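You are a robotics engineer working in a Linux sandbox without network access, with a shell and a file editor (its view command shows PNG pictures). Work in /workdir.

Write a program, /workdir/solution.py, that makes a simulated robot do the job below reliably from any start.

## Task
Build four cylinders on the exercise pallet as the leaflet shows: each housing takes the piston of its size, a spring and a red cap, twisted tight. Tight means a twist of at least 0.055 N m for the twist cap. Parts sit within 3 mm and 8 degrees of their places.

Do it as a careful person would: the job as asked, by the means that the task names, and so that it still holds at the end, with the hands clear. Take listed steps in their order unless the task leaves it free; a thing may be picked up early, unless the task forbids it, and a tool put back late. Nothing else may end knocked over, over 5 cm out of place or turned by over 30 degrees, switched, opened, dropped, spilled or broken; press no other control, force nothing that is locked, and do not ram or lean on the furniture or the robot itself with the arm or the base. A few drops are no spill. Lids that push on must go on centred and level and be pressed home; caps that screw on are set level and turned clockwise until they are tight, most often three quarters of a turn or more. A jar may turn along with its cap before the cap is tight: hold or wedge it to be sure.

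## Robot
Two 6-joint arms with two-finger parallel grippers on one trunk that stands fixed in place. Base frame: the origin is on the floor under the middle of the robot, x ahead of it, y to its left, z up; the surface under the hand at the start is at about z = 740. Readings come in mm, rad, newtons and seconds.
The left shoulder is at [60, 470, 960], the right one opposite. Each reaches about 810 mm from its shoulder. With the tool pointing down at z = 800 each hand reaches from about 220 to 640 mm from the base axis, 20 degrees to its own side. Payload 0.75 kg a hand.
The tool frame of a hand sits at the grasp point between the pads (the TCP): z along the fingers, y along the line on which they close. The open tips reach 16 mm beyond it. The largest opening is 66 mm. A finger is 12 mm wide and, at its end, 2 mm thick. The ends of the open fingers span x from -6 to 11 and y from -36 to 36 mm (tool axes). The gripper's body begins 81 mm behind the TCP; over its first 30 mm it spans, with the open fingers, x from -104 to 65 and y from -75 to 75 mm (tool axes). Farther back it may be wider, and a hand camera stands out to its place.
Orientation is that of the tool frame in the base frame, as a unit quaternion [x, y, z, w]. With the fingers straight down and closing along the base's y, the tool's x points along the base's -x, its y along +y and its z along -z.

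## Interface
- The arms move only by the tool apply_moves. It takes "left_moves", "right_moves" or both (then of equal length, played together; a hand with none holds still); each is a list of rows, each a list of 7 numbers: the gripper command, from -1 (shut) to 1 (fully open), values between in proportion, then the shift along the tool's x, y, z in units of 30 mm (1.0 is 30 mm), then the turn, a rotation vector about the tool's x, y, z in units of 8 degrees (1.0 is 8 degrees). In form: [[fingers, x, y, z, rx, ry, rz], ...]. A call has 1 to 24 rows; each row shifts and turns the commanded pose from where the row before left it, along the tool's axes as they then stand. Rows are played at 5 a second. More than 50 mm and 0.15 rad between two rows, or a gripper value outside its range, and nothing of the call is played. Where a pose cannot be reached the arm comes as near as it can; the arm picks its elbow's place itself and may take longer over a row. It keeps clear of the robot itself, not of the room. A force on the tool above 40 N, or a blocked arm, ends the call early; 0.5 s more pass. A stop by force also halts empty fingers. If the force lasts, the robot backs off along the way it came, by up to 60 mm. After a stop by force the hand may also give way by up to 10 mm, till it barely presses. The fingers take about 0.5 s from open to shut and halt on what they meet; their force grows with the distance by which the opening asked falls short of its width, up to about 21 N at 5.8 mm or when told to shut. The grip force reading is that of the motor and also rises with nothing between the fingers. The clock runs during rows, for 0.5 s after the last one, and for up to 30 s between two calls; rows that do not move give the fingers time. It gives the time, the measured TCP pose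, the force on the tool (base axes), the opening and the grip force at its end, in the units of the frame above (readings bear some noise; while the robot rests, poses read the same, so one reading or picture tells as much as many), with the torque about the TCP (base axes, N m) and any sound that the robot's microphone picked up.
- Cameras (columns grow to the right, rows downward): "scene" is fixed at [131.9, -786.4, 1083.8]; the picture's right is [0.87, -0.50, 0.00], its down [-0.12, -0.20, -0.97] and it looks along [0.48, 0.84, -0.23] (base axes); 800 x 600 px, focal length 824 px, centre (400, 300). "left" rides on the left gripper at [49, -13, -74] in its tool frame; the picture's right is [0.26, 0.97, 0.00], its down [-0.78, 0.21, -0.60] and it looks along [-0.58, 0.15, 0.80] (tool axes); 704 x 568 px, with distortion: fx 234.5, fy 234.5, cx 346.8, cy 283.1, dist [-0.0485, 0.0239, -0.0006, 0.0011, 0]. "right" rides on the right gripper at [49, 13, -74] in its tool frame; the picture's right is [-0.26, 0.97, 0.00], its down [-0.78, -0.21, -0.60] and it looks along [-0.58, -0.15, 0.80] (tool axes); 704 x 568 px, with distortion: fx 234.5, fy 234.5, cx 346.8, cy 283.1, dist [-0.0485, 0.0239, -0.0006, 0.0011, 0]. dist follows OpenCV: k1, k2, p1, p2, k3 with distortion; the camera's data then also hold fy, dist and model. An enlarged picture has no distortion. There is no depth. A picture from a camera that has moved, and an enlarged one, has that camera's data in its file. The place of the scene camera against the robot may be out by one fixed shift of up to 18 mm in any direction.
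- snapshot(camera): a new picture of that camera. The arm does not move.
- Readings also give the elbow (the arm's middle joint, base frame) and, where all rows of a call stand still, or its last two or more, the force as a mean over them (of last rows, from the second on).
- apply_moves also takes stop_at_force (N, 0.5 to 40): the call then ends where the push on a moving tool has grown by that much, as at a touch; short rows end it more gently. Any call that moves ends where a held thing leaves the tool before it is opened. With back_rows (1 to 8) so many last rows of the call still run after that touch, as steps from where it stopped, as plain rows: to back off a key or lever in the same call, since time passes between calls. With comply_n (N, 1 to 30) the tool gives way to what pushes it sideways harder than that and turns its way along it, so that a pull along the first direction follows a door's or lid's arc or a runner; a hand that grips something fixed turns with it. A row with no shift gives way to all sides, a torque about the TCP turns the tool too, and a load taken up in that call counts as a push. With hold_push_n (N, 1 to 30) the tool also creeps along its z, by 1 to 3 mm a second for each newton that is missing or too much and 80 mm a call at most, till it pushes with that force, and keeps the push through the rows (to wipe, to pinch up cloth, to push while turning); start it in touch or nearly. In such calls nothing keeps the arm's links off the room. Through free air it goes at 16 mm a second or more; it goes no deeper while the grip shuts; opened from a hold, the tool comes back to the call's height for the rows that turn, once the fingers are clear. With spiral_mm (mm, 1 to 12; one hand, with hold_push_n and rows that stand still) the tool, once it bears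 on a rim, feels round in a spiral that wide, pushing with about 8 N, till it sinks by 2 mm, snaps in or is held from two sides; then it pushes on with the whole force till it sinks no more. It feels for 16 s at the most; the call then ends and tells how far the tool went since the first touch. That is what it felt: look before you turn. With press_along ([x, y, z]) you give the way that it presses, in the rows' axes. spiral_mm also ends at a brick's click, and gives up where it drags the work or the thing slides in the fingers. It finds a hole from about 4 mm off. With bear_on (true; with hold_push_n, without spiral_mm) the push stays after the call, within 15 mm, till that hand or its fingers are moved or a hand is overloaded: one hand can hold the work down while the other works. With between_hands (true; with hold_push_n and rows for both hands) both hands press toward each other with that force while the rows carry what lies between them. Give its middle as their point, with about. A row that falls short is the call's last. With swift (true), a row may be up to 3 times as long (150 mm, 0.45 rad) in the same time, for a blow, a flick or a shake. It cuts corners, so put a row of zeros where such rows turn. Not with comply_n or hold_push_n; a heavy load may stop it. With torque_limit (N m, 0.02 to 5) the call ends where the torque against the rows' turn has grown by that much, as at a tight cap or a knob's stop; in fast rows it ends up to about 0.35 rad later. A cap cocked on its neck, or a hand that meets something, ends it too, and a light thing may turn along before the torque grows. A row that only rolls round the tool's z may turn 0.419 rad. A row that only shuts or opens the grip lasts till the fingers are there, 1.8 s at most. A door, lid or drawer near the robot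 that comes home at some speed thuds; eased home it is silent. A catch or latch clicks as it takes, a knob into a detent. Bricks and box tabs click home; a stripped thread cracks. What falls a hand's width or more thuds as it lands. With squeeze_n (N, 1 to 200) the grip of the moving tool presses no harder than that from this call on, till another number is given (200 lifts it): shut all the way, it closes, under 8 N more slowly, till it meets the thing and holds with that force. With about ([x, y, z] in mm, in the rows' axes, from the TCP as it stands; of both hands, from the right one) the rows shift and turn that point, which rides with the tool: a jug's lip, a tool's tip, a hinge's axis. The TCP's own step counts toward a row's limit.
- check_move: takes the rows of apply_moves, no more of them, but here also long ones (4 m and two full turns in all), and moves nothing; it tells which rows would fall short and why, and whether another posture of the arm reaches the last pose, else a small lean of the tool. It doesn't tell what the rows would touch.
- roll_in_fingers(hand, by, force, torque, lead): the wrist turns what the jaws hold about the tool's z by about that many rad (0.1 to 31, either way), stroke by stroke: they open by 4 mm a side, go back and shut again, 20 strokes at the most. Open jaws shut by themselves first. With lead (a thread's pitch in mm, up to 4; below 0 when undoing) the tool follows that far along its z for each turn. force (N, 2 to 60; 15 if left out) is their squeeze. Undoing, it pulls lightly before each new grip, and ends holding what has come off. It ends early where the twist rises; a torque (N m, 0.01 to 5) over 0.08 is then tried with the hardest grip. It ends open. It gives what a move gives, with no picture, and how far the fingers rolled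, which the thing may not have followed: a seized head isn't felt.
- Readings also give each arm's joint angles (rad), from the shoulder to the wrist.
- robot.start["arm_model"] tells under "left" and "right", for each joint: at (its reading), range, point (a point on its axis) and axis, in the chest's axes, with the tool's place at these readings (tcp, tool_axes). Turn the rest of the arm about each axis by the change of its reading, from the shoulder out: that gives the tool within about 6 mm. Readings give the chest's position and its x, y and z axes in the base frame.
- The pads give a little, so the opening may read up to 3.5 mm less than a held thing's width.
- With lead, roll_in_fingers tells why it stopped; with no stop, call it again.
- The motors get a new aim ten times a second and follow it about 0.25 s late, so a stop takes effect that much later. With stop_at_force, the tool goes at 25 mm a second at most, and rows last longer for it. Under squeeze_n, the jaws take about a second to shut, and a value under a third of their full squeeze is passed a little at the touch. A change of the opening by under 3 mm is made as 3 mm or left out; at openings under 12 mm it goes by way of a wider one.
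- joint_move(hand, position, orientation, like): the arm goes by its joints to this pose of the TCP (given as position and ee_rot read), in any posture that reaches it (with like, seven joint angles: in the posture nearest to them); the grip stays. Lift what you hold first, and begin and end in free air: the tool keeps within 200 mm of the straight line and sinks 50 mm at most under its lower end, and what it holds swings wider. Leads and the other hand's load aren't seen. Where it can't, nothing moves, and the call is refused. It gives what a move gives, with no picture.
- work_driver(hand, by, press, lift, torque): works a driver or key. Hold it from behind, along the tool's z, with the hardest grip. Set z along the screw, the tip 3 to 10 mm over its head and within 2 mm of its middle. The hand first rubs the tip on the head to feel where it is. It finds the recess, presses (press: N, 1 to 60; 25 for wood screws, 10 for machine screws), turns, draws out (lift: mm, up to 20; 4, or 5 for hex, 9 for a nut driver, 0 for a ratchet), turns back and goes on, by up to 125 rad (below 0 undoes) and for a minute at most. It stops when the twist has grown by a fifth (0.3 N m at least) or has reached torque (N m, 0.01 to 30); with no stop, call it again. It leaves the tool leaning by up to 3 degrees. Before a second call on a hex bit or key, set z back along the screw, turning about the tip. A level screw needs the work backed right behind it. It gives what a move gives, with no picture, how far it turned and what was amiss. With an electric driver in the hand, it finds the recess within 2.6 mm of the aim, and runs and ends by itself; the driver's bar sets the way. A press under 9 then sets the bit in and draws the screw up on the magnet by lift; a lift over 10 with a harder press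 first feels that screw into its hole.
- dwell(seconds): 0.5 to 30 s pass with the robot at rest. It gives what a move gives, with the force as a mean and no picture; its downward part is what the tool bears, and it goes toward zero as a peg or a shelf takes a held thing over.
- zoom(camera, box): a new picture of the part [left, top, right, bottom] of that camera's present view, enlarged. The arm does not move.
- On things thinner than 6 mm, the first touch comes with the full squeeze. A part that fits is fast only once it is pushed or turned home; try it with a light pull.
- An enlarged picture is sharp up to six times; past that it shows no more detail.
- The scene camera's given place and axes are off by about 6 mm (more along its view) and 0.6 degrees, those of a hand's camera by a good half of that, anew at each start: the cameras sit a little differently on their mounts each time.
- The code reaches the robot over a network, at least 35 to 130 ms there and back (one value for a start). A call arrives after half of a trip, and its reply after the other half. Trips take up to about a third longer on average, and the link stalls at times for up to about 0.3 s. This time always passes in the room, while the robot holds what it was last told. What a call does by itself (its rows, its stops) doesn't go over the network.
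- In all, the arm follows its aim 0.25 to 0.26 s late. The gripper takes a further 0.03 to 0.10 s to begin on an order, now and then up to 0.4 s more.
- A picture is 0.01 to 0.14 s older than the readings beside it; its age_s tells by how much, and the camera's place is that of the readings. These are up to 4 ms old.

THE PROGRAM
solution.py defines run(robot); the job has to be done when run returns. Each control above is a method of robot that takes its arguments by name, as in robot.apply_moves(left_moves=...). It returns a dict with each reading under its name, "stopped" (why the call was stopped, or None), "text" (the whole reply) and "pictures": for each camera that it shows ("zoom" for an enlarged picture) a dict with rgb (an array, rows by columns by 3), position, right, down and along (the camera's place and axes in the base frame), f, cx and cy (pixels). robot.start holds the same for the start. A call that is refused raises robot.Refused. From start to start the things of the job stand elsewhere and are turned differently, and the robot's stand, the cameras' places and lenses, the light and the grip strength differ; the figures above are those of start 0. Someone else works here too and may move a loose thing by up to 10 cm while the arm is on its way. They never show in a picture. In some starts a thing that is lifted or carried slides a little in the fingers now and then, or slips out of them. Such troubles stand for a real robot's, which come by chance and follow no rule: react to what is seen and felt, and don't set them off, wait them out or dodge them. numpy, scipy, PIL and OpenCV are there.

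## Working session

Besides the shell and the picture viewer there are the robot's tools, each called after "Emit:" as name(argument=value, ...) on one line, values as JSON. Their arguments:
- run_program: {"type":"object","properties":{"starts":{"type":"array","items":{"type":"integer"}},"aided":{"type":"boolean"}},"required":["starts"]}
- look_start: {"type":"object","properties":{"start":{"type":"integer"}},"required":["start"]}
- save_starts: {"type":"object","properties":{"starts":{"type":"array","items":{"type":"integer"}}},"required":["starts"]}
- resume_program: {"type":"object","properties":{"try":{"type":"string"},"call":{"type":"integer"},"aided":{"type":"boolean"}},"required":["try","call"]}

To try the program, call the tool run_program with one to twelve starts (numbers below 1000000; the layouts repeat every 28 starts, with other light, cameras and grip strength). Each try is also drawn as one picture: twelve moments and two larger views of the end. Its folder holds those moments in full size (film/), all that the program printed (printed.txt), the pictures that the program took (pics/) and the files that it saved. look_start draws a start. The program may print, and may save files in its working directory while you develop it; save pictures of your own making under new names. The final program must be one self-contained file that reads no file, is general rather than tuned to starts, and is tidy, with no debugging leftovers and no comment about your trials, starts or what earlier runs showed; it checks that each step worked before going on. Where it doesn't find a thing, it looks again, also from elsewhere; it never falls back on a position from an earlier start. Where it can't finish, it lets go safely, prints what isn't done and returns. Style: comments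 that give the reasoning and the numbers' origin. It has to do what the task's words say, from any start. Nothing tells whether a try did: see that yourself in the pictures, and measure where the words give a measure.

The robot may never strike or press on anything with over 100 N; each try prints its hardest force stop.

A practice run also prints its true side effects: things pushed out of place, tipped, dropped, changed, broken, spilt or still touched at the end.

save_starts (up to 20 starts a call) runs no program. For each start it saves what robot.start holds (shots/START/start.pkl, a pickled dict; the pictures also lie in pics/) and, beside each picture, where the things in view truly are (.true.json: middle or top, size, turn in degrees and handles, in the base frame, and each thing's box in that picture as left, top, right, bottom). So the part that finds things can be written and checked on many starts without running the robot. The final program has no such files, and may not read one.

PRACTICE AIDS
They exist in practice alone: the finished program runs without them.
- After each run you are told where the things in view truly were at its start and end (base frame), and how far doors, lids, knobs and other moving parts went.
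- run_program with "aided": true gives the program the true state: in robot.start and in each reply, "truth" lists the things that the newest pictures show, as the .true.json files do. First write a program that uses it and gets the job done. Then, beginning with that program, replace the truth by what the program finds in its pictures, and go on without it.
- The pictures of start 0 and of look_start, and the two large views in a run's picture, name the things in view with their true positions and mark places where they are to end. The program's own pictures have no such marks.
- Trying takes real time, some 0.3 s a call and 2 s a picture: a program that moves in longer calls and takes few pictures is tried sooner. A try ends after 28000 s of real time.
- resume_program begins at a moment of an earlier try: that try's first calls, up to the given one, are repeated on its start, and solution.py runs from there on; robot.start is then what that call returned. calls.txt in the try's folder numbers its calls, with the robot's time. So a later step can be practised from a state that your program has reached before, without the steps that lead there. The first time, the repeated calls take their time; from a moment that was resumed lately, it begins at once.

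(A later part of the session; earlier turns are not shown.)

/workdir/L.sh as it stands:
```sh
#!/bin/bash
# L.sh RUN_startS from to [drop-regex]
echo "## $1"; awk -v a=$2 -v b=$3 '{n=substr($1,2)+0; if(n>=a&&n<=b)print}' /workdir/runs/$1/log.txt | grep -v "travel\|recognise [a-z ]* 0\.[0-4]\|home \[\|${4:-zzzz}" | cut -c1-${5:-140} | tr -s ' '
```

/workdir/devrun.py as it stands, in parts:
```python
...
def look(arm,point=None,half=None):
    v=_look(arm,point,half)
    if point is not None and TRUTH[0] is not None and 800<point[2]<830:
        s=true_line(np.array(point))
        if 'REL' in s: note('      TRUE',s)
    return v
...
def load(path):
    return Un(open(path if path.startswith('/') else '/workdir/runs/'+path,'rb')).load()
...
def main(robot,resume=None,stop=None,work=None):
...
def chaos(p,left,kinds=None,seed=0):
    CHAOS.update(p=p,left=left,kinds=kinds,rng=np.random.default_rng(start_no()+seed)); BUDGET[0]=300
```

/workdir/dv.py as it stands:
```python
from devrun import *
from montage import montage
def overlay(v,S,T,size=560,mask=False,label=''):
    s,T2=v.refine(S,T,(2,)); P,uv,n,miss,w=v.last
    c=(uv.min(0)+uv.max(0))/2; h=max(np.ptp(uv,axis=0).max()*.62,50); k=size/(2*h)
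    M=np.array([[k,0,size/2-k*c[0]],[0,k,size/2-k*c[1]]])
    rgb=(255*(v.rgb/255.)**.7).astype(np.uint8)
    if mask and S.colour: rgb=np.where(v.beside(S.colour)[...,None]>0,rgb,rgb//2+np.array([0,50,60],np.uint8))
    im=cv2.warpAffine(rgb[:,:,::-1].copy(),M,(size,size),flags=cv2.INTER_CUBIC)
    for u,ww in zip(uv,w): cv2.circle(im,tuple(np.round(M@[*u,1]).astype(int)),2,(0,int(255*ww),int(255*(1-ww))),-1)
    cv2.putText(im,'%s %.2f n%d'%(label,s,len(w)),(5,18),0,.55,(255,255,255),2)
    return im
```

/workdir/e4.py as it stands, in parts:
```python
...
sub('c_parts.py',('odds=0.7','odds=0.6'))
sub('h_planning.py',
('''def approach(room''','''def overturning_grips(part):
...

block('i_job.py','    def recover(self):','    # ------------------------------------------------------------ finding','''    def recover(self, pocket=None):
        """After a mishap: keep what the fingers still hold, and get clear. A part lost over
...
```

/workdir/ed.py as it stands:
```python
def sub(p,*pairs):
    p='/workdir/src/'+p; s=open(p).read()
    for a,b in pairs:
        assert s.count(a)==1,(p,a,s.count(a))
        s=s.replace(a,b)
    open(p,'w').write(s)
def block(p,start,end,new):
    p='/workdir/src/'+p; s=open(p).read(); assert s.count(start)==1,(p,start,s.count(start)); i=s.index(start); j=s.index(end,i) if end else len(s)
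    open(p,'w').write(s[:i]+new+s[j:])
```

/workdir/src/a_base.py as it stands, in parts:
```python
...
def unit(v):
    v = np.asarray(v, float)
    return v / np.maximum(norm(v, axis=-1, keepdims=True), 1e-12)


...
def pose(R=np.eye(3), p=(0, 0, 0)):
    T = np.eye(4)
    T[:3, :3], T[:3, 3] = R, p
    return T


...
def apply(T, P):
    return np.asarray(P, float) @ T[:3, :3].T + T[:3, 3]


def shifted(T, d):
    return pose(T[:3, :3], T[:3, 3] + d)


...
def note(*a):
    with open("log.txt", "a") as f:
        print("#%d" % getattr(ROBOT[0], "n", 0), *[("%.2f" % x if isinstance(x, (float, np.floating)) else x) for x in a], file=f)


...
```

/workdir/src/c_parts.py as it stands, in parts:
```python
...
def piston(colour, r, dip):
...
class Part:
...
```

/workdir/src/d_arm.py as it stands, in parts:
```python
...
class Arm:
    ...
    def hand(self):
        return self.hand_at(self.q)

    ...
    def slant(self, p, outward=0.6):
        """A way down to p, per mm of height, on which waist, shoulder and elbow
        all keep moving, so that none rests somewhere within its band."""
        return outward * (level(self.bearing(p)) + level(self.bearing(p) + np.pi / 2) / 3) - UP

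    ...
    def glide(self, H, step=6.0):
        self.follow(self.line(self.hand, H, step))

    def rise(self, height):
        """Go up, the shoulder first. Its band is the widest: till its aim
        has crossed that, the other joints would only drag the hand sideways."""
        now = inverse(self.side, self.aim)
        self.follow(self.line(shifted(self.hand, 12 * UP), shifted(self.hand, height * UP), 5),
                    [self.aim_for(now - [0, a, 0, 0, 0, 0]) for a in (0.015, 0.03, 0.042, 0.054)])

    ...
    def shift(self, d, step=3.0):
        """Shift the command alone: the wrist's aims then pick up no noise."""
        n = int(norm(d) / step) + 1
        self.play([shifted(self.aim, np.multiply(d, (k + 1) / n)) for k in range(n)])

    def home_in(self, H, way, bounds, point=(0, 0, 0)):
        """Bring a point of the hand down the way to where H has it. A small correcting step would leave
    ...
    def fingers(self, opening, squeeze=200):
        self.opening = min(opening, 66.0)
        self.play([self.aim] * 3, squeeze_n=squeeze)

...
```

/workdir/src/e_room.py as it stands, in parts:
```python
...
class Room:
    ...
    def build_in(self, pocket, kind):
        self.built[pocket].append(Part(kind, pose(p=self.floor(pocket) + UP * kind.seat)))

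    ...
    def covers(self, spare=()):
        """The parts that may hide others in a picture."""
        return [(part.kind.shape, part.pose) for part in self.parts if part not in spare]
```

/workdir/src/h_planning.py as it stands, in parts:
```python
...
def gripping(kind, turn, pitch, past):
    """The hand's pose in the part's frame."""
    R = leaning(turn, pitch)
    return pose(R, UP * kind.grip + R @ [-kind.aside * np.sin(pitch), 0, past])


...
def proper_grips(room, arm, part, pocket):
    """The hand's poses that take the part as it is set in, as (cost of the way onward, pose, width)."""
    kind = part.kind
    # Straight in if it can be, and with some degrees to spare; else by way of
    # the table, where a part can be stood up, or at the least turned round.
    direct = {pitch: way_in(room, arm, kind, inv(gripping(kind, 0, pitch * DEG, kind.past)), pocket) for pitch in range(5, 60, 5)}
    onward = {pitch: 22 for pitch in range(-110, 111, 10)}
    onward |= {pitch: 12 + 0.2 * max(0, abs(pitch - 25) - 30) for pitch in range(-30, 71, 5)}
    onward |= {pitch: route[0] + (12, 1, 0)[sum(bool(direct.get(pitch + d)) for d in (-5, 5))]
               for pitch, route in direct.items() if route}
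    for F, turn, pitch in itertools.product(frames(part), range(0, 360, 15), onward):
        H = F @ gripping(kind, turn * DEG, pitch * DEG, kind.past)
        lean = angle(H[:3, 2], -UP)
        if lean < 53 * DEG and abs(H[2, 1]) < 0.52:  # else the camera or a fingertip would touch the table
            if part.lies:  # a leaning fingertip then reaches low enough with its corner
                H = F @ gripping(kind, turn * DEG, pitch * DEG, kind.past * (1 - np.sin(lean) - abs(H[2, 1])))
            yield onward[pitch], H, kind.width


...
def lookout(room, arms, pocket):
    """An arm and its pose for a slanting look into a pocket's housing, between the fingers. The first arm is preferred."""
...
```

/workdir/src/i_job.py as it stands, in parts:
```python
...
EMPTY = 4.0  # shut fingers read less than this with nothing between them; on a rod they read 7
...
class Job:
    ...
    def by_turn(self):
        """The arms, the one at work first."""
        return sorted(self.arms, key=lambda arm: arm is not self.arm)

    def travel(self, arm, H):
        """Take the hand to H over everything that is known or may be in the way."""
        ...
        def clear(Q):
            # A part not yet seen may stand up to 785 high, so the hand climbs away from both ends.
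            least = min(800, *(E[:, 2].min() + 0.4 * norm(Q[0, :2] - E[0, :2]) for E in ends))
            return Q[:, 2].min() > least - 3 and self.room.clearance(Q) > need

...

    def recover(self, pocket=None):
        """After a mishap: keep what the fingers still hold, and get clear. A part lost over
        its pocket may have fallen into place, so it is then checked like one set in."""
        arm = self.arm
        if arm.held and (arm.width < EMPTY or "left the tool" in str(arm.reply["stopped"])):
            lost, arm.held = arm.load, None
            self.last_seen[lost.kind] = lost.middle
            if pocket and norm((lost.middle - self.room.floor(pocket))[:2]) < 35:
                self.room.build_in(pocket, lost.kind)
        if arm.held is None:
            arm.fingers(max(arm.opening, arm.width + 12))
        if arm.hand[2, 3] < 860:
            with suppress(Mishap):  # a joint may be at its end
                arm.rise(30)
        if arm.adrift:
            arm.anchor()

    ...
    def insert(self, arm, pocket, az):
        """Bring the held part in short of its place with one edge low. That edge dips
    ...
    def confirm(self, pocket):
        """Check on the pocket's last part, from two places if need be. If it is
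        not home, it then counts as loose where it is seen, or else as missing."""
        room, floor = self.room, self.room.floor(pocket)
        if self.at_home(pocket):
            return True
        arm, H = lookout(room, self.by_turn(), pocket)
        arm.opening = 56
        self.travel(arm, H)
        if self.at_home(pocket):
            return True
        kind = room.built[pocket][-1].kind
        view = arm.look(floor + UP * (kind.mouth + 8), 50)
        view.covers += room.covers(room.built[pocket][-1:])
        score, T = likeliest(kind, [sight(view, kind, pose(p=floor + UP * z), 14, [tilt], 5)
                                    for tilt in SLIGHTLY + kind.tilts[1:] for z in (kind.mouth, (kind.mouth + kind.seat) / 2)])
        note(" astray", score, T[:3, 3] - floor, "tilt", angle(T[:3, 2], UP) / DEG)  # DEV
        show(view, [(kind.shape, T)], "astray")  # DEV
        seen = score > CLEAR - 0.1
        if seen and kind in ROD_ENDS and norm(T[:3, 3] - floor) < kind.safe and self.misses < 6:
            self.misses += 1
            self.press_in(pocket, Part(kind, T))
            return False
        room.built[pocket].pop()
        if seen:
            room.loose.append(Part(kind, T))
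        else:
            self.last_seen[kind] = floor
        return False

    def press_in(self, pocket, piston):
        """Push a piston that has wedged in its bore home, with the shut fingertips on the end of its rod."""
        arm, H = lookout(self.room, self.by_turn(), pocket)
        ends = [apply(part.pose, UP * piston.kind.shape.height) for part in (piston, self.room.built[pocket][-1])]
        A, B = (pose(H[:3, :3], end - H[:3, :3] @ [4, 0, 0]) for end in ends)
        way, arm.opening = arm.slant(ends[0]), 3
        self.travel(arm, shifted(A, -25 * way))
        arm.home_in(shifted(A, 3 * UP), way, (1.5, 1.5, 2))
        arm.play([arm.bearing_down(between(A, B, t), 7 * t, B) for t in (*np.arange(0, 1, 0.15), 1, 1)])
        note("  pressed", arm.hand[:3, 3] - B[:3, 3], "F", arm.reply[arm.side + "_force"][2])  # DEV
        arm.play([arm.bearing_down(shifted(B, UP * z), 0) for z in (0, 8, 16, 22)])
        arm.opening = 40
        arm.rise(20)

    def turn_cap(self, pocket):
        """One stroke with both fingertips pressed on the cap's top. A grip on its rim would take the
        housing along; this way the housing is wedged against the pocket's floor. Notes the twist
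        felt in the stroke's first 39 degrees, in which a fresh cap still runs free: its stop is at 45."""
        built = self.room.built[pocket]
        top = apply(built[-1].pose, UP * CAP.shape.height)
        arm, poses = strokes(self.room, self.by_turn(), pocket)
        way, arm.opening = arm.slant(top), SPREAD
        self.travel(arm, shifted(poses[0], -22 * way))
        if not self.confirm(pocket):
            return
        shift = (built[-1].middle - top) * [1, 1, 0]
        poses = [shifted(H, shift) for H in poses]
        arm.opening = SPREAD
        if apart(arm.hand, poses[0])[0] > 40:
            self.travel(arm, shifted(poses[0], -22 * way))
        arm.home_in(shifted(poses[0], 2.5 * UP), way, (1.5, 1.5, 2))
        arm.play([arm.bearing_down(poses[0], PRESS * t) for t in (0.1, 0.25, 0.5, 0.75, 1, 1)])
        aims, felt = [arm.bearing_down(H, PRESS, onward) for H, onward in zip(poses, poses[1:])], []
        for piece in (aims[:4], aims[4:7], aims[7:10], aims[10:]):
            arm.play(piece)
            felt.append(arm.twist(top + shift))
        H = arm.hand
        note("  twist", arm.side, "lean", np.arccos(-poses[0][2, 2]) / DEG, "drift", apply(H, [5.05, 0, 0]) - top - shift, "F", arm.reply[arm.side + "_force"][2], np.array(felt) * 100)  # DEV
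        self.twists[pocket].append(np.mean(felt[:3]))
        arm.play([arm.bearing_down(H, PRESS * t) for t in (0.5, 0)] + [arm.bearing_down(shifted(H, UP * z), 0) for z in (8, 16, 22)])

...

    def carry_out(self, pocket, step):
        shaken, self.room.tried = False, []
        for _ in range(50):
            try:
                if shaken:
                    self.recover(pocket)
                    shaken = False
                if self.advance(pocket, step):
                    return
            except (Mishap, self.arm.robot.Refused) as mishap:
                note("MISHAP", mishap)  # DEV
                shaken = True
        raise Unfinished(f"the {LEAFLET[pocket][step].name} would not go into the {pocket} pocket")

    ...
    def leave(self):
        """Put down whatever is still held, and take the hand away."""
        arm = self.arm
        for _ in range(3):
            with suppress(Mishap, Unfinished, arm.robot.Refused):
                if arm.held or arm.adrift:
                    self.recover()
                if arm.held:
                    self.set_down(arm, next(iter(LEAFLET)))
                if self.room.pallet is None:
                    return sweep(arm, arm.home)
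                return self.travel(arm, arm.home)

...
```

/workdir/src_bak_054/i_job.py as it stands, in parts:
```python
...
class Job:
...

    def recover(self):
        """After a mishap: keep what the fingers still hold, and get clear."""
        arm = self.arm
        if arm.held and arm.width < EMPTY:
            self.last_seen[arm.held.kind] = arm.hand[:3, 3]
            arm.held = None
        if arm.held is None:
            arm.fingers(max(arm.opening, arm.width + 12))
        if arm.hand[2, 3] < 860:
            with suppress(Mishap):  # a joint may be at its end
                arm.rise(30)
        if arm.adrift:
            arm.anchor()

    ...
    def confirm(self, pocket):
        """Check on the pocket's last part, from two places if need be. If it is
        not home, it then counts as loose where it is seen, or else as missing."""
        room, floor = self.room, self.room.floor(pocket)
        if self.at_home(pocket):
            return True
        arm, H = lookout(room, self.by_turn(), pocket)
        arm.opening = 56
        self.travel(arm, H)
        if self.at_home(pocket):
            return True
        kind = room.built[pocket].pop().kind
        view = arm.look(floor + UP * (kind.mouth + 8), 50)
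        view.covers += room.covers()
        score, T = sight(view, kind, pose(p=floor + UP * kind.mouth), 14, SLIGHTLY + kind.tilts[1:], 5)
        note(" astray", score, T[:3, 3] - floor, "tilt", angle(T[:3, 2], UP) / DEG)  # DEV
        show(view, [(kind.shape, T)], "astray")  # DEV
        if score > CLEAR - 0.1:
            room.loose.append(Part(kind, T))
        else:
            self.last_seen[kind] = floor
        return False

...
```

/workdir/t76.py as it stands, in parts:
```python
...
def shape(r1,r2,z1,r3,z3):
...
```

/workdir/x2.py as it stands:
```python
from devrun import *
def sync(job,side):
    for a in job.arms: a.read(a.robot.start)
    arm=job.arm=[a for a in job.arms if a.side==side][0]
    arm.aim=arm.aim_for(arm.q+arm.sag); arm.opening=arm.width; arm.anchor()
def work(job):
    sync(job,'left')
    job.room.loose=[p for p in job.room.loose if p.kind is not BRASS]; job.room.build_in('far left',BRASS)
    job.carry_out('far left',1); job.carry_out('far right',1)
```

Emit:
resume_program(try="054_start271", call=181)

```text
start 271: the program ran to its end; ended at 455 s after 126 calls; force stops 0; side effects: none; picture: runs/055_start271/film.png
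truly, at the start (base frame, mm): narrow housing middle [677.0, 424.0, 758.0], turned 78.0 degrees; narrow piston middle [575.0, 334.0, 760.0], turned 157.0 degrees; piston spring middle [537.0, -163.0, 756.0], turned -171.0 degrees; wide housing middle [471.0, 260.0, 760.0], turned 130.0 degrees; wide piston middle [611.0, 395.0, 760.0], turned 62.0 degrees; piston spring middle [525.0, -195.0, 756.0], turned -90.0 degrees; wide housing middle [578.0, 451.0, 758.0], turned -103.0 degrees; wide piston middle [646.0, 131.0, 747.0], turned -164.0 degrees; piston spring middle [431.0, -230.0, 748.0], turned 154.0 degrees; wide housing middle [624.0, 339.0, 760.0], turned -79.0 degrees; wide piston middle [472.0, 200.0, 760.0], turned -71.0 degrees; piston spring middle [492.0, -283.0, 756.0], turned 82.0 degrees; twist cap middle [610.0, -126.0, 762.0], turned -90.0 degrees; twist cap middle [610.0, -195.0, 762.0], turned -65.0 degrees; twist cap middle [610.0, -265.0, 762.0], turned -40.0 degrees; twist cap middle [610.0, -334.0, 762.0], turned -15.0 degrees
truly, at the end (base frame, mm): narrow housing middle [574.0, 69.0, 801.0], turned 41.0 degrees; narrow piston middle [577.0, 68.0, 810.0], turned 169.0 degrees; piston spring middle [537.0, -163.0, 756.0], turned -171.0 degrees; wide housing middle [576.0, 1.0, 801.0], turned -111.0 degrees; wide piston middle [611.0, 395.0, 760.0], turned 62.0 degrees; piston spring middle [525.0, -195.0, 756.0], turned -90.0 degrees; wide housing middle [465.0, 1.0, 801.0], turned 118.0 degrees; wide piston middle [646.0, 131.0, 747.0], turned -164.0 degrees; wide housing middle [465.0, 68.0, 801.0], turned -111.0 degrees; wide piston middle [472.0, 200.0, 760.0], turned -71.0 degrees; piston spring middle [492.0, -283.0, 756.0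], turned 82.0 degrees; twist cap middle [610.0, -126.0, 762.0], turned -90.0 degrees; twist cap middle [610.0, -195.0, 762.0], turned -65.0 degrees; twist cap middle [610.0, -265.0, 762.0], turned -40.0 degrees; twist cap middle [610.0, -334.0, 762.0], turned -15.0 degrees; exercise pallet middle [520.0, 35.0, 772.0], turned -90.0 degrees
line 487, in carry_out
    raise Unfinished(f"the {LEAFLET[pocket][step].name} would not go into the {pocket} pocket")
g_calibration.Unfinished: the brass piston would not go into the far left pocket

calls 275 real 421
```

```bash
cd /workdir && ./L.sh 055_start271 140 235 "housing " | head -60; ls runs/055_start271/*.jpg | head -20 | xargs -n1 basename | tr '\n' ' '; cat crop.py mk.py
```

```text
## 055_start271
#152 seated? brass piston False 0.42 [ 4.6 -0.4 6.2] tilt 0.00
#155 seated? brass piston False 0.40 [ 4.1 -0.1 5.1] tilt 0.00
#156 astray 0.74 [-3.4 1.4 10.3] tilt 16.92
#161 pressed [2.6 1.3 3.2] F 11.70
#165 seated? brass piston False 0.41 [4.9 0.2 6.6] tilt 0.00
#168 seated? brass piston False 0.41 [4.8 0.1 5.9] tilt 0.00
#169 astray 0.74 [-3.1 1. 11.6] tilt 17.38
#174 pressed [3.8 1.8 4.1] F 11.10
#176 LAG left 16.64 0.03
#178 seated? brass piston False 0.39 [4.8 0.1 6.7] tilt 0.00
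#181 seated? brass piston False 0.42 [4.7 0.1 6.1] tilt 0.00
#182 astray 0.73 [-3.6 0.7 11.3] tilt 18.43
#187 pressed [4.1 1. 4.3] F 11.10
#189 LAG left 16.67 0.03
#191 seated? brass piston False 0.40 [ 4.8 -0.1 6.5] tilt 0.00
#194 seated? brass piston False 0.42 [ 4.7 -0. 5.9] tilt 0.00
#195 astray 0.75 [-3.3 0.7 10.9] tilt 17.91
#200 pressed [3.4 1.2 4.4] F 9.30
#202 LAG left 15.31 0.03
#204 seated? brass piston False 0.40 [4.7 0. 6.7] tilt 0.00
#207 seated? brass piston False 0.42 [4.8 0. 5.9] tilt 0.00
#208 astray 0.74 [-4.7 1.4 12.1] tilt 17.39
#212 pressed [2. 0.9 3.3] F 10.00
#216 seated? brass piston False 0.39 [4.8 0.1 6.7] tilt 0.00
#219 seated? brass piston False 0.41 [4.8 0.1 6.1] tilt 0.00
#220 astray 0.74 [-2.5 0.5 9.9] tilt 17.28
#224 pressed [3.4 0.5 4.3] F 11.80
#226 LAG left 15.72 0.03
#228 seated? brass piston False 0.39 [4.9 0.1 6.5] tilt 0.00
#231 seated? brass piston False 0.40 [4.9 0.2 6.4] tilt 0.00
#232 astray 0.73 [-2. 0. 9.7] tilt 17.26
#232 MISHAP no way to grasp the brass piston
#234 LAG left 15.24 0.03
#234 MISHAP no way to grasp the brass piston
#235 MISHAP no way to grasp the brass piston
x0151_housing.jpg x0152_seated.jpg x0154_housing.jpg x0155_seated.jpg x0156_astray.jpg x0164_housing.jpg x0165_seated.jpg x0167_housing.jpg x0168_seated.jpg x0169_astray.jpg x0177_housing.jpg x0178_seated.jpg x0180_housing.jpg x0181_seated.jpg x0182_astray.jpg x0190_housing.jpg x0191_seated.jpg x0193_housing.jpg x0194_seated.jpg x0195_astray.jpg import sys
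from dv import *
ims=[]
for a in sys.argv[1:]:
    r,n=a.split(':'); f=glob.glob('runs/%s*/x%04d_*.npz'%(r,int(n)))[0]
    v,items,extra=loadview(f); n,T=items[0]; p=T[:3,3]+UP*(20 if 'hous' in n else 0); c=v.pixel(p); h=24*v.f/v.depth(p); size=400;k=size/(2*h)
    M=np.array([[k,0,size/2-k*c[0]],[0,k,size/2-k*c[1]]])
    im=cv2.warpAffine((255*(v.rgb/255.)**.6).astype(np.uint8)[:,:,::-1].copy(),M,(size,size),flags=cv2.INTER_CUBIC)
    for u in v.outline(SHAPES[n],T)[1][::3]: cv2.circle(im,tuple(np.round(M@[*u,1]).astype(int)),1,(255,0,255),-1)
    cv2.putText(im,a[-7:]+os.path.basename(f)[5:-4],(5,18),0,.55,(255,255,255),2); ims.append(im)
montage(ims,'v/m.png',min(4,len(ims)))
import cv2,numpy as np,sys,glob
ims=[]; W=int(sys.argv[1]); C=1600//W
for a in sys.argv[2:]:
    r,n=a.split(':'); f=glob.glob('runs/%s*/x%04d_*.jpg'%(r,int(n)))[0]
    im=cv2.imread(f); im=(255*(im/255.)**.7).astype(np.uint8); im=cv2.resize(im,(W,W*568//704),interpolation=cv2.INTER_AREA); cv2.putText(im,r[-3:]+f.split('/')[-1][1:-4],(5,18),0,.55,(255,255,255),2); ims.append(im)
while len(ims)%C and len(ims)>C: ims.append(0*ims[0])
cv2.imwrite('v/m.png',np.vstack([np.hstack(ims[i:i+C]) for i in range(0,len(ims),C)]))
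```

```bash
cd /workdir && python3 crop.py 055_start271:151 055_start271:156 055_start271:169 055_start271:232
```

```text
(no output)
```

View /workdir/v/m.png

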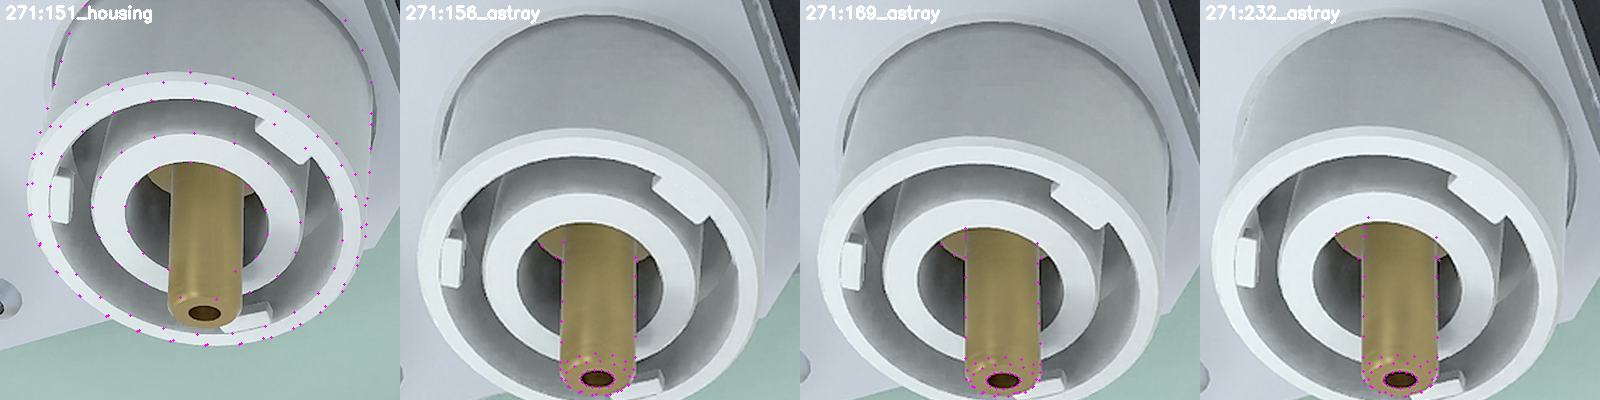

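```bash
cd /workdir && python3 - <<'EOF'
from ed import *
block('i_job.py','    def press_in(','    def turn_cap','''    def straighten(self, pocket, piston):
        """Free a piston that has wedged aslant in its bore. A push from above would only tighten
        it, so the shut fingertips wipe the end of its rod toward the middle, and it drops."""
        arm, H = lookout(self.room, self.by_turn(), pocket)
        floor, end = self.room.floor(pocket), apply(piston.pose, UP * piston.kind.shape.height)
        aslant = unit(piston.pose[:3, 2] * [1, 1, 0])
        z = max(end[2] - 3, floor[2] + 31)  # over the rod's end once it is home
        A, B = (pose(H[:3, :3], [*(p + d * aslant)[:2], z]) for p, d in ((end, 15), (floor, 6)))
        way, arm.opening = arm.slant(end, 0.2), 3
        self.travel(arm, shifted(A, -25 * way))
        arm.home_in(A, way, (2, 2, 1.5))
        arm.glide(B, 2)
        note("  wiped", arm.hand[:3, 3] - B[:3, 3], "F", arm.reply[arm.side + "_force"][2])  # DEV
        arm.rise(25)
        arm.fingers(40)

''')
sub('i_job.py',('self.press_in(','self.straighten('))
EOF
```

```text
(no output)
```

Emit:
resume_program(try="054_start271", call=181)

```text
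start 271: the program ran to its end; ended at 329 s after 48 calls; force stops 0; side effects: none; picture: runs/056_start271/film.png
truly, at the start (base frame, mm): narrow housing middle [677.0, 424.0, 758.0], turned 78.0 degrees; narrow piston middle [575.0, 334.0, 760.0], turned 157.0 degrees; piston spring middle [537.0, -163.0, 756.0], turned -171.0 degrees; wide housing middle [471.0, 260.0, 760.0], turned 130.0 degrees; wide piston middle [611.0, 395.0, 760.0], turned 62.0 degrees; piston spring middle [525.0, -195.0, 756.0], turned -90.0 degrees; wide housing middle [578.0, 451.0, 758.0], turned -103.0 degrees; wide piston middle [646.0, 131.0, 747.0], turned -164.0 degrees; piston spring middle [431.0, -230.0, 748.0], turned 154.0 degrees; wide housing middle [624.0, 339.0, 760.0], turned -79.0 degrees; wide piston middle [472.0, 200.0, 760.0], turned -71.0 degrees; piston spring middle [492.0, -283.0, 756.0], turned 82.0 degrees; twist cap middle [610.0, -126.0, 762.0], turned -90.0 degrees; twist cap middle [610.0, -195.0, 762.0], turned -65.0 degrees; twist cap middle [610.0, -265.0, 762.0], turned -40.0 degrees; twist cap middle [610.0, -334.0, 762.0], turned -15.0 degrees
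truly, at the end (base frame, mm): narrow housing middle [574.0, 69.0, 801.0], turned 43.0 degrees; narrow piston middle [574.0, 69.0, 804.0], turned 173.0 degrees; wide housing middle [576.0, 1.0, 801.0], turned -111.0 degrees; wide piston middle [611.0, 395.0, 760.0], turned 62.0 degrees; piston spring middle [525.0, -195.0, 756.0], turned -90.0 degrees; wide housing middle [465.0, 1.0, 801.0], turned 118.0 degrees; wide piston middle [646.0, 131.0, 747.0], turned -164.0 degrees; piston spring middle [431.0, -230.0, 748.0], turned 154.0 degrees; wide housing middle [464.0, 68.0, 801.0], turned -111.0 degrees; wide piston middle [575.0, 2.0, 804.0], turned 26.0 degrees; piston spring middle [492.0, -283.0, 756.0], turned 82.0 degrees; twist cap middle [610.0, -126.0, 762.0], turned -90.0 degrees; twist cap middle [610.0, -195.0, 762.0], turned -65.0 degrees; twist cap middle [610.0, -265.0, 762.0], turned -40.0 degrees; twist cap middle [610.0, -334.0, 762.0], turned -15.0 degrees; hose plug middle [498.0, -422.0, 746.0], turned -90.0 degrees
Not done: the far left cylinder lacks its black spring, red cap.
Not done: the far right cylinder lacks its black spring, red cap.
Not done: the near left cylinder lacks its blue piston, black spring, red cap.
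Not done: the near right cylinder lacks its blue piston, black spring, red cap.
DONE
calls 197 real 74
```

```bash
cd /workdir && ./L.sh 056_start271 140 235 "housing " | head -40
```

```text
## 056_start271
#152 seated? brass piston False 0.41 [ 4.6 -0.3 6.2] tilt 0.00
#155 seated? brass piston False 0.41 [ 4.5 -0.4 6. ] tilt 0.00
#156 astray 0.74 [-2.8 0.6 10.9] tilt 17.36
#160 wiped [ 0.1 4.8 -6.1] F 0.60
#164 seated? brass piston True 0.71 [ 0. 0.3 -0. ] tilt 0.00
#167 recognise blue piston 0.80 [472.6 202.9 762.1] tilt 0.52 low 749.84 tint 1.00
#167 grasp left cost 3.21 lean 45.00 pitch 45.00 way [ 0.3 -0.1 -1. ] span 8.50 open 24.50
#169 watch blue piston 0.80 moved [ 0.4 0.5 -3.1] tilt 0.50 low 746.73
#173 watch blue piston 0.73 moved [-0.1 0.3 0.1] tilt 0.45 low 746.80
#174 shut miss [ 0.8 0. -0.7] w 7.20
#178 held 0.77 slid [-0.3 -0.2 -0.4] swung 0.50 pitch 44.25 w 7.20 y -0.20
#183 lower [-3. -0.2 26.6] push 0.00
#184 lower [-3. 0.3 24.5] push -0.12
#185 lower [-0.9 0.4 22.3] push -0.31
#186 lower [-0.3 0.9 19.8] push -0.81
#187 lower [-0.2 0.9 19.7] push 1.09
#188 lower [-0.4 0.7 15.6] push -1.04
#189 lower [ 0.3 0.9 15.1] push -0.41
#190 lower [ 0.5 0.9 15.3] push 0.81
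#191 lower [ 0.6 0.8 14.2] push 0.71
#192 held 0.75 slid [0. 0. 0.] swung 0.00 pitch 44.25 w 7.40 y -0.20
#192 down [ 0.6 0.8 14.2] spare 4.77 tilt [7.7 0.1]
#196 seated? blue piston True 0.64 [-0.4 0.3 -0.8] tilt 0.00
#197 snapshot 1 rows 0 time 1.10
#197 apply_moves 31 rows 198 time 51.00
#197 joint_move 1 rows 0 time 0.63
#197 zoom 15 rows 0 time 15.53
#197 cpu 6.46
```

```bash
cd /workdir && python3 - <<'EOF'
from ed import *
block('i_job.py','        A, B = (pose(H[:3, :3], [*(p + d','        note("  wiped"','''        first, last = (np.array([*(p + d * aslant)[:2], z]) for p, d in ((end, 15), (floor, 7)))
        way, arm.opening = arm.slant(end, 0.2), 3
        self.travel(arm, pose(H[:3, :3], first - 25 * way))
        arm.home_in(pose(H[:3, :3], first), way, (2, 2, 1.5))
        for _ in range(14):  # step by step, since the hand sinks as its joints turn back
            rest = last - arm.hand[:3, 3]
            note("    wipe", rest)  # DEV
            if rest @ aslant > -1:
                break
            arm.shift(np.clip(rest * [1, 1, 1.5], [-2, -2, -1], [2, 2, 4]))
''')
sub('i_job.py',('''        note("  wiped", arm.hand[:3, 3] - B[:3, 3], "F", arm.reply[arm.side + "_force"][2])  # DEV\n''',''))
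EOF
sed -i "s/; job.carry_out('far right',1)//" x2.py
```

```text
(no output)
```

Emit:
resume_program(try="054_start271", call=181)

```text
start 271: the program ran to its end; ended at 293 s after 23 calls; force stops 0; side effects: none; picture: runs/057_start271/film.png
truly, at the start (base frame, mm): narrow housing middle [677.0, 424.0, 758.0], turned 78.0 degrees; narrow piston middle [575.0, 334.0, 760.0], turned 157.0 degrees; piston spring middle [537.0, -163.0, 756.0], turned -171.0 degrees; wide housing middle [471.0, 260.0, 760.0], turned 130.0 degrees; wide piston middle [611.0, 395.0, 760.0], turned 62.0 degrees; piston spring middle [525.0, -195.0, 756.0], turned -90.0 degrees; wide housing middle [578.0, 451.0, 758.0], turned -103.0 degrees; wide piston middle [646.0, 131.0, 747.0], turned -164.0 degrees; piston spring middle [431.0, -230.0, 748.0], turned 154.0 degrees; wide housing middle [624.0, 339.0, 760.0], turned -79.0 degrees; wide piston middle [472.0, 200.0, 760.0], turned -71.0 degrees; piston spring middle [492.0, -283.0, 756.0], turned 82.0 degrees; twist cap middle [610.0, -126.0, 762.0], turned -90.0 degrees; twist cap middle [610.0, -195.0, 762.0], turned -65.0 degrees; twist cap middle [610.0, -265.0, 762.0], turned -40.0 degrees; twist cap middle [610.0, -334.0, 762.0], turned -15.0 degrees
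truly, at the end (base frame, mm): narrow housing middle [575.0, 70.0, 801.0], turned 42.0 degrees; narrow piston middle [575.0, 70.0, 804.0], turned 169.0 degrees; piston spring middle [537.0, -163.0, 756.0], turned -171.0 degrees; wide housing middle [576.0, 1.0, 801.0], turned -111.0 degrees; wide piston middle [611.0, 395.0, 760.0], turned 62.0 degrees; piston spring middle [525.0, -195.0, 756.0], turned -90.0 degrees; wide housing middle [465.0, 1.0, 801.0], turned 118.0 degrees; wide piston middle [646.0, 131.0, 747.0], turned -164.0 degrees; wide housing middle [464.0, 69.0, 801.0], turned -111.0 degrees; wide piston middle [472.0, 200.0, 760.0], turned -71.0 degrees; piston spring middle [492.0, -283.0, 756.0], turned 82.0 degrees; twist cap middle [610.0, -126.0, 762.0], turned -90.0 degrees; twist cap middle [610.0, -195.0, 762.0], turned -65.0 degrees; twist cap middle [610.0, -265.0, 762.0], turned -40.0 degrees; twist cap middle [610.0, -334.0, 762.0], turned -15.0 degrees; hose plug middle [498.0, -422.0, 746.0], turned -90.0 degrees
Not done: the far left cylinder lacks its black spring, red cap.
Not done: the far right cylinder lacks its blue piston, black spring, red cap.
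Not done: the near left cylinder lacks its blue piston, black spring, red cap.
Not done: the near right cylinder lacks its blue piston, black spring, red cap.
DONE
calls 172 real 46
```

```bash
cd /workdir && ./L.sh 057_start271 140 235 "housing " | head -24
```

```text
## 057_start271
#152 seated? brass piston False 0.41 [ 4.6 -0.3 6.2] tilt 0.00
#155 seated? brass piston False 0.41 [ 4.4 -0.3 6. ] tilt 0.00
#156 astray 0.74 [-2.6 0.4 10.6] tilt 17.38
#162 wipe [-12.4 2. 0.4]
#163 wipe [-10.2 0.4 6. ]
#164 wipe [-8.6 -0.9 6.1]
#165 wipe [-6.4 -2.4 6.1]
#166 wipe [-4.5 -2.4 6.2]
#167 wipe [-1.1 -1.2 4.8]
#171 seated? brass piston True 0.69 [-0.3 -0. 0. ] tilt 0.00
#172 zoom 7 rows 0 time 8.42
#172 joint_move 1 rows 0 time 0.90
#172 apply_moves 15 rows 85 time 33.49
#172 cpu 3.35
```

```bash
cd /workdir && grep "^#15[6-9]\|^#16[0-3]" runs/057_start271/log.txt | cut -c1-150;  grep "^#15[6-9]\|^#16[0-3]" runs/056_start271/log.txt | cut -c1-150
```

```text
#156  astray 0.74 [-2.6  0.4 10.6] tilt 17.38
#156   travel left [591.6  71.7 844.9] lift 0 rows 5 q [-0.6  1.1  0.5 -0.   1.2 -0.1]
#159     home [-1.4  0.3  2. ]
#160     home [-0.5  0.5 -3.8]
#161     home [-0.1 -1.   1.9]
#162     home [ 0.1 -0.3 -0.4]
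#162     wipe [-12.4   2.    0.4]
#163     wipe [-10.2   0.4   6. ]
#156  astray 0.74 [-2.8  0.6 10.9] tilt 17.36
#156   travel left [591.3  71.8 845. ] lift 0 rows 5 q [-0.6  1.1  0.5 -0.   1.2 -0.1]
#159     home [-1.3 -0.3  0.5]
#160   wiped [ 0.1  4.8 -6.1] F 0.60
#163     housing 0.73 [-2.4  0.3  0.5] n 389
```

```bash
cd /workdir && cp src/i_job.py /tmp/i_job_wipe.py && python3 - <<'EOF'
from ed import *
block('i_job.py','    def straighten(','    def turn_cap','')
block('i_job.py','        kind = room.built[pocket][-1].kind\n','        score, T = likeliest','''        kind = room.built[pocket].pop().kind
        view = arm.look(floor + UP * (kind.mouth + 8), 50)
        view.covers += room.covers()
''')
block('i_job.py','        seen = score > CLEAR - 0.1','            room.loose.append(Part(kind, T))','''        if score > CLEAR - 0.1:
''')
sub('h_planning.py',
('''    kind = part.kind
    # Straight in''','''    kind = part.kind
    past = -4 if kind in ROD_ENDS and part.lowest > PLATE - 10 else kind.past  # a piston wedged in its bore shows only its end
    # Straight in'''),
('inv(gripping(kind, 0, pitch * DEG, kind.past))','inv(gripping(kind, 0, pitch * DEG, past))'),
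('        H = F @ gripping(kind, turn * DEG, pitch * DEG, kind.past)\n','        H = F @ gripping(kind, turn * DEG, pitch * DEG, past)\n'))
EOF
```

```text
(no output)
```

Emit:
resume_program(try="054_start271", call=181)

```text
start 271: the program ran to its end; ended at 403 s after 67 calls; force stops 0; side effects: none; picture: runs/058_start271/film.png
truly, at the start (base frame, mm): narrow housing middle [677.0, 424.0, 758.0], turned 78.0 degrees; narrow piston middle [575.0, 334.0, 760.0], turned 157.0 degrees; piston spring middle [537.0, -163.0, 756.0], turned -171.0 degrees; wide housing middle [471.0, 260.0, 760.0], turned 130.0 degrees; wide piston middle [611.0, 395.0, 760.0], turned 62.0 degrees; piston spring middle [525.0, -195.0, 756.0], turned -90.0 degrees; wide housing middle [578.0, 451.0, 758.0], turned -103.0 degrees; wide piston middle [646.0, 131.0, 747.0], turned -164.0 degrees; piston spring middle [431.0, -230.0, 748.0], turned 154.0 degrees; wide housing middle [624.0, 339.0, 760.0], turned -79.0 degrees; wide piston middle [472.0, 200.0, 760.0], turned -71.0 degrees; piston spring middle [492.0, -283.0, 756.0], turned 82.0 degrees; twist cap middle [610.0, -126.0, 762.0], turned -90.0 degrees; twist cap middle [610.0, -195.0, 762.0], turned -65.0 degrees; twist cap middle [610.0, -265.0, 762.0], turned -40.0 degrees; twist cap middle [610.0, -334.0, 762.0], turned -15.0 degrees
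truly, at the end (base frame, mm): narrow housing middle [576.0, 69.0, 801.0], turned 41.0 degrees; narrow piston middle [576.0, 69.0, 804.0], turned 143.0 degrees; piston spring middle [537.0, -163.0, 756.0], turned -171.0 degrees; wide housing middle [576.0, 1.0, 801.0], turned -111.0 degrees; wide piston middle [611.0, 395.0, 760.0], turned 62.0 degrees; piston spring middle [525.0, -195.0, 756.0], turned -90.0 degrees; wide housing middle [465.0, 1.0, 801.0], turned 118.0 degrees; wide piston middle [646.0, 131.0, 747.0], turned -164.0 degrees; wide housing middle [465.0, 69.0, 801.0], turned -111.0 degrees; wide piston middle [472.0, 200.0, 760.0], turned -71.0 degrees; piston spring middle [492.0, -283.0, 756.0], turned 82.0 degrees; twist cap middle [610.0, -126.0, 762.0], turned -90.0 degrees; twist cap middle [610.0, -195.0, 762.0], turned -65.0 degrees; twist cap middle [610.0, -265.0, 762.0], turned -40.0 degrees; twist cap middle [610.0, -334.0, 762.0], turned -15.0 degrees; exercise pallet middle [520.0, 35.0, 772.0], turned -90.0 degrees
line 467, in carry_out
    raise Unfinished(f"the {LEAFLET[pocket][step].name} would not go into the {pocket} pocket")
g_calibration.Unfinished: the brass piston would not go into the far left pocket

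calls 216 real 154
```

```bash
cd /workdir && ./L.sh 058_start271 140 235 "housing \|lower" | head -24
```

```text
## 058_start271
#152 seated? brass piston False 0.41 [ 4.6 -0.3 6.2] tilt 0.00
#155 seated? brass piston False 0.41 [ 4.4 -0.3 6. ] tilt 0.00
#156 astray 0.74 [-2.7 0.4 10.6] tilt 17.48
#156 grasp left cost 3.42 lean 22.52 pitch 40.00 way [ 0.6 -0.2 -1. ] span 8.50 open 24.50
#158 watch brass piston 0.76 moved [ 0.3 -0.7 -0.5] tilt 17.64 low 796.69
#163 watch brass piston 0.77 moved [-2.6 -0.1 1.5] tilt 18.73 low 798.11
#164 shut miss [ 1.8 0.3 -1.5] w 0.00
#164 MISHAP the fingers did not close on the brass piston
#166 grasp left cost 6.17 lean 21.27 pitch 40.00 way [ 0.6 -0.2 -1. ] span 8.50 open 24.50
#168 watch brass piston 0.76 moved [-2.8 1.2 -4.1] tilt 1.17 low 795.64
#168 MISHAP no way to grasp the brass piston
#170 MISHAP no way to grasp the brass piston
#171 MISHAP no way to grasp the brass piston
#172 MISHAP no way to grasp the brass piston
#173 MISHAP no way to grasp the brass piston
#174 MISHAP no way to grasp the brass piston
#175 MISHAP no way to grasp the brass piston
#176 MISHAP no way to grasp the brass piston
#177 MISHAP no way to grasp the brass piston
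#178 MISHAP no way to grasp the brass piston
#179 MISHAP no way to grasp the brass piston
#180 MISHAP no way to grasp the brass piston
#181 MISHAP no way to grasp the brass piston
```

```bash
cd /workdir && python3 - <<'EOF'
from ed import *
sub('h_planning.py',('past = -4 if','past = -3 if'))
block('i_job.py','    def recover(self','        if arm.held is None:\n            arm.fingers','''    def recover(self):
        """After a mishap: keep what the fingers still hold, and get clear."""
        arm = self.arm
        if arm.held and (arm.width < EMPTY or "left the tool" in str(arm.reply["stopped"])):
            self.last_seen[arm.held.kind] = arm.load.middle
            arm.held = None
''')
sub('i_job.py',('''                    self.recover(pocket)
''','''                    self.recover()
                    self.reconsider(pocket, step)
'''),
('''    def carry_out(''','''    def reconsider(self, pocket, step):
        """A part that was lost or nudged at its pocket may have fallen into place, so it is checked like one set in."""
        room, kind = self.room, LEAFLET[pocket][step]

        def near(p):
            return norm((p - room.floor(pocket))[:2]) < 35

        there = [part for part in room.loose if part.kind is kind and near(part.middle)]
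        lost_there = kind in self.last_seen and near(self.last_seen[kind])
        if (there or lost_there) and self.arm.held is None and len(room.built[pocket]) == step:
            room.loose = [part for part in room.loose if part not in there]
            room.build_in(pocket, kind)

    def carry_out('''))
EOF
```

```text
(no output)
```

Emit:
resume_program(try="054_start271", call=181)

```text
start 271: the program ran to its end; ended at 284 s after 18 calls; force stops 0; side effects: none; picture: runs/059_start271/film.png
truly, at the start (base frame, mm): narrow housing middle [677.0, 424.0, 758.0], turned 78.0 degrees; narrow piston middle [575.0, 334.0, 760.0], turned 157.0 degrees; piston spring middle [537.0, -163.0, 756.0], turned -171.0 degrees; wide housing middle [471.0, 260.0, 760.0], turned 130.0 degrees; wide piston middle [611.0, 395.0, 760.0], turned 62.0 degrees; piston spring middle [525.0, -195.0, 756.0], turned -90.0 degrees; wide housing middle [578.0, 451.0, 758.0], turned -103.0 degrees; wide piston middle [646.0, 131.0, 747.0], turned -164.0 degrees; piston spring middle [431.0, -230.0, 748.0], turned 154.0 degrees; wide housing middle [624.0, 339.0, 760.0], turned -79.0 degrees; wide piston middle [472.0, 200.0, 760.0], turned -71.0 degrees; piston spring middle [492.0, -283.0, 756.0], turned 82.0 degrees; twist cap middle [610.0, -126.0, 762.0], turned -90.0 degrees; twist cap middle [610.0, -195.0, 762.0], turned -65.0 degrees; twist cap middle [610.0, -265.0, 762.0], turned -40.0 degrees; twist cap middle [610.0, -334.0, 762.0], turned -15.0 degrees
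truly, at the end (base frame, mm): narrow housing middle [575.0, 68.0, 801.0], turned 37.0 degrees; narrow piston middle [575.0, 68.0, 804.0], turned 142.0 degrees; piston spring middle [537.0, -163.0, 756.0], turned -171.0 degrees; wide housing middle [576.0, 1.0, 801.0], turned -111.0 degrees; wide piston middle [611.0, 395.0, 760.0], turned 62.0 degrees; piston spring middle [525.0, -195.0, 756.0], turned -90.0 degrees; wide housing middle [465.0, 1.0, 801.0], turned 118.0 degrees; wide piston middle [646.0, 131.0, 747.0], turned -164.0 degrees; wide housing middle [465.0, 69.0, 801.0], turned -111.0 degrees; wide piston middle [472.0, 200.0, 760.0], turned -71.0 degrees; piston spring middle [492.0, -283.0, 756.0], turned 82.0 degrees; twist cap middle [610.0, -126.0, 762.0], turned -90.0 degrees; twist cap middle [610.0, -195.0, 762.0], turned -65.0 degrees; twist cap middle [610.0, -265.0, 762.0], turned -40.0 degrees; twist cap middle [610.0, -334.0, 762.0], turned -15.0 degrees; hose plug middle [498.0, -422.0, 746.0], turned -90.0 degrees
Not done: the far left cylinder lacks its black spring, red cap.
Not done: the far right cylinder lacks its blue piston, black spring, red cap.
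Not done: the near left cylinder lacks its blue piston, black spring, red cap.
Not done: the near right cylinder lacks its blue piston, black spring, red cap.
DONE
calls 167 real 28
```

```bash
cd /workdir && ./L.sh 059_start271 140 235 "housing \|lower" | head -24
```

```text
## 059_start271
#152 seated? brass piston False 0.41 [ 4.6 -0.3 6.2] tilt 0.00
#155 seated? brass piston False 0.40 [ 4.3 -0.2 6.2] tilt 0.00
#156 astray 0.74 [-3.2 2.1 11.2] tilt 17.57
#156 grasp left cost 4.19 lean 22.43 pitch 40.00 way [ 0.6 -0.2 -1. ] span 8.50 open 24.50
#158 watch brass piston 0.78 moved [ 0.8 -2.2 -1.1] tilt 17.43 low 796.71
#161 watch brass piston 0.77 moved [-2.5 -0.1 1.5] tilt 18.45 low 798.09
#162 shut miss [ 0.1 0.1 -1.5] w 0.00
#162 MISHAP the fingers did not close on the brass piston
#166 seated? brass piston True 0.68 [-0.3 -0.2 -0.4] tilt 0.00
#167 joint_move 1 rows 0 time 0.68
#167 zoom 9 rows 0 time 11.04
#167 apply_moves 8 rows 56 time 12.24
#167 cpu 4.45
```

```bash
cd /workdir && cat > solution.py <<'EOF'
import sys; sys.path.insert(0,'/workdir')
import devrun
def run(robot):
    devrun.chaos(0.05,3); devrun.main(robot,stop='zzz')
EOF
```

```text
(no output)
```

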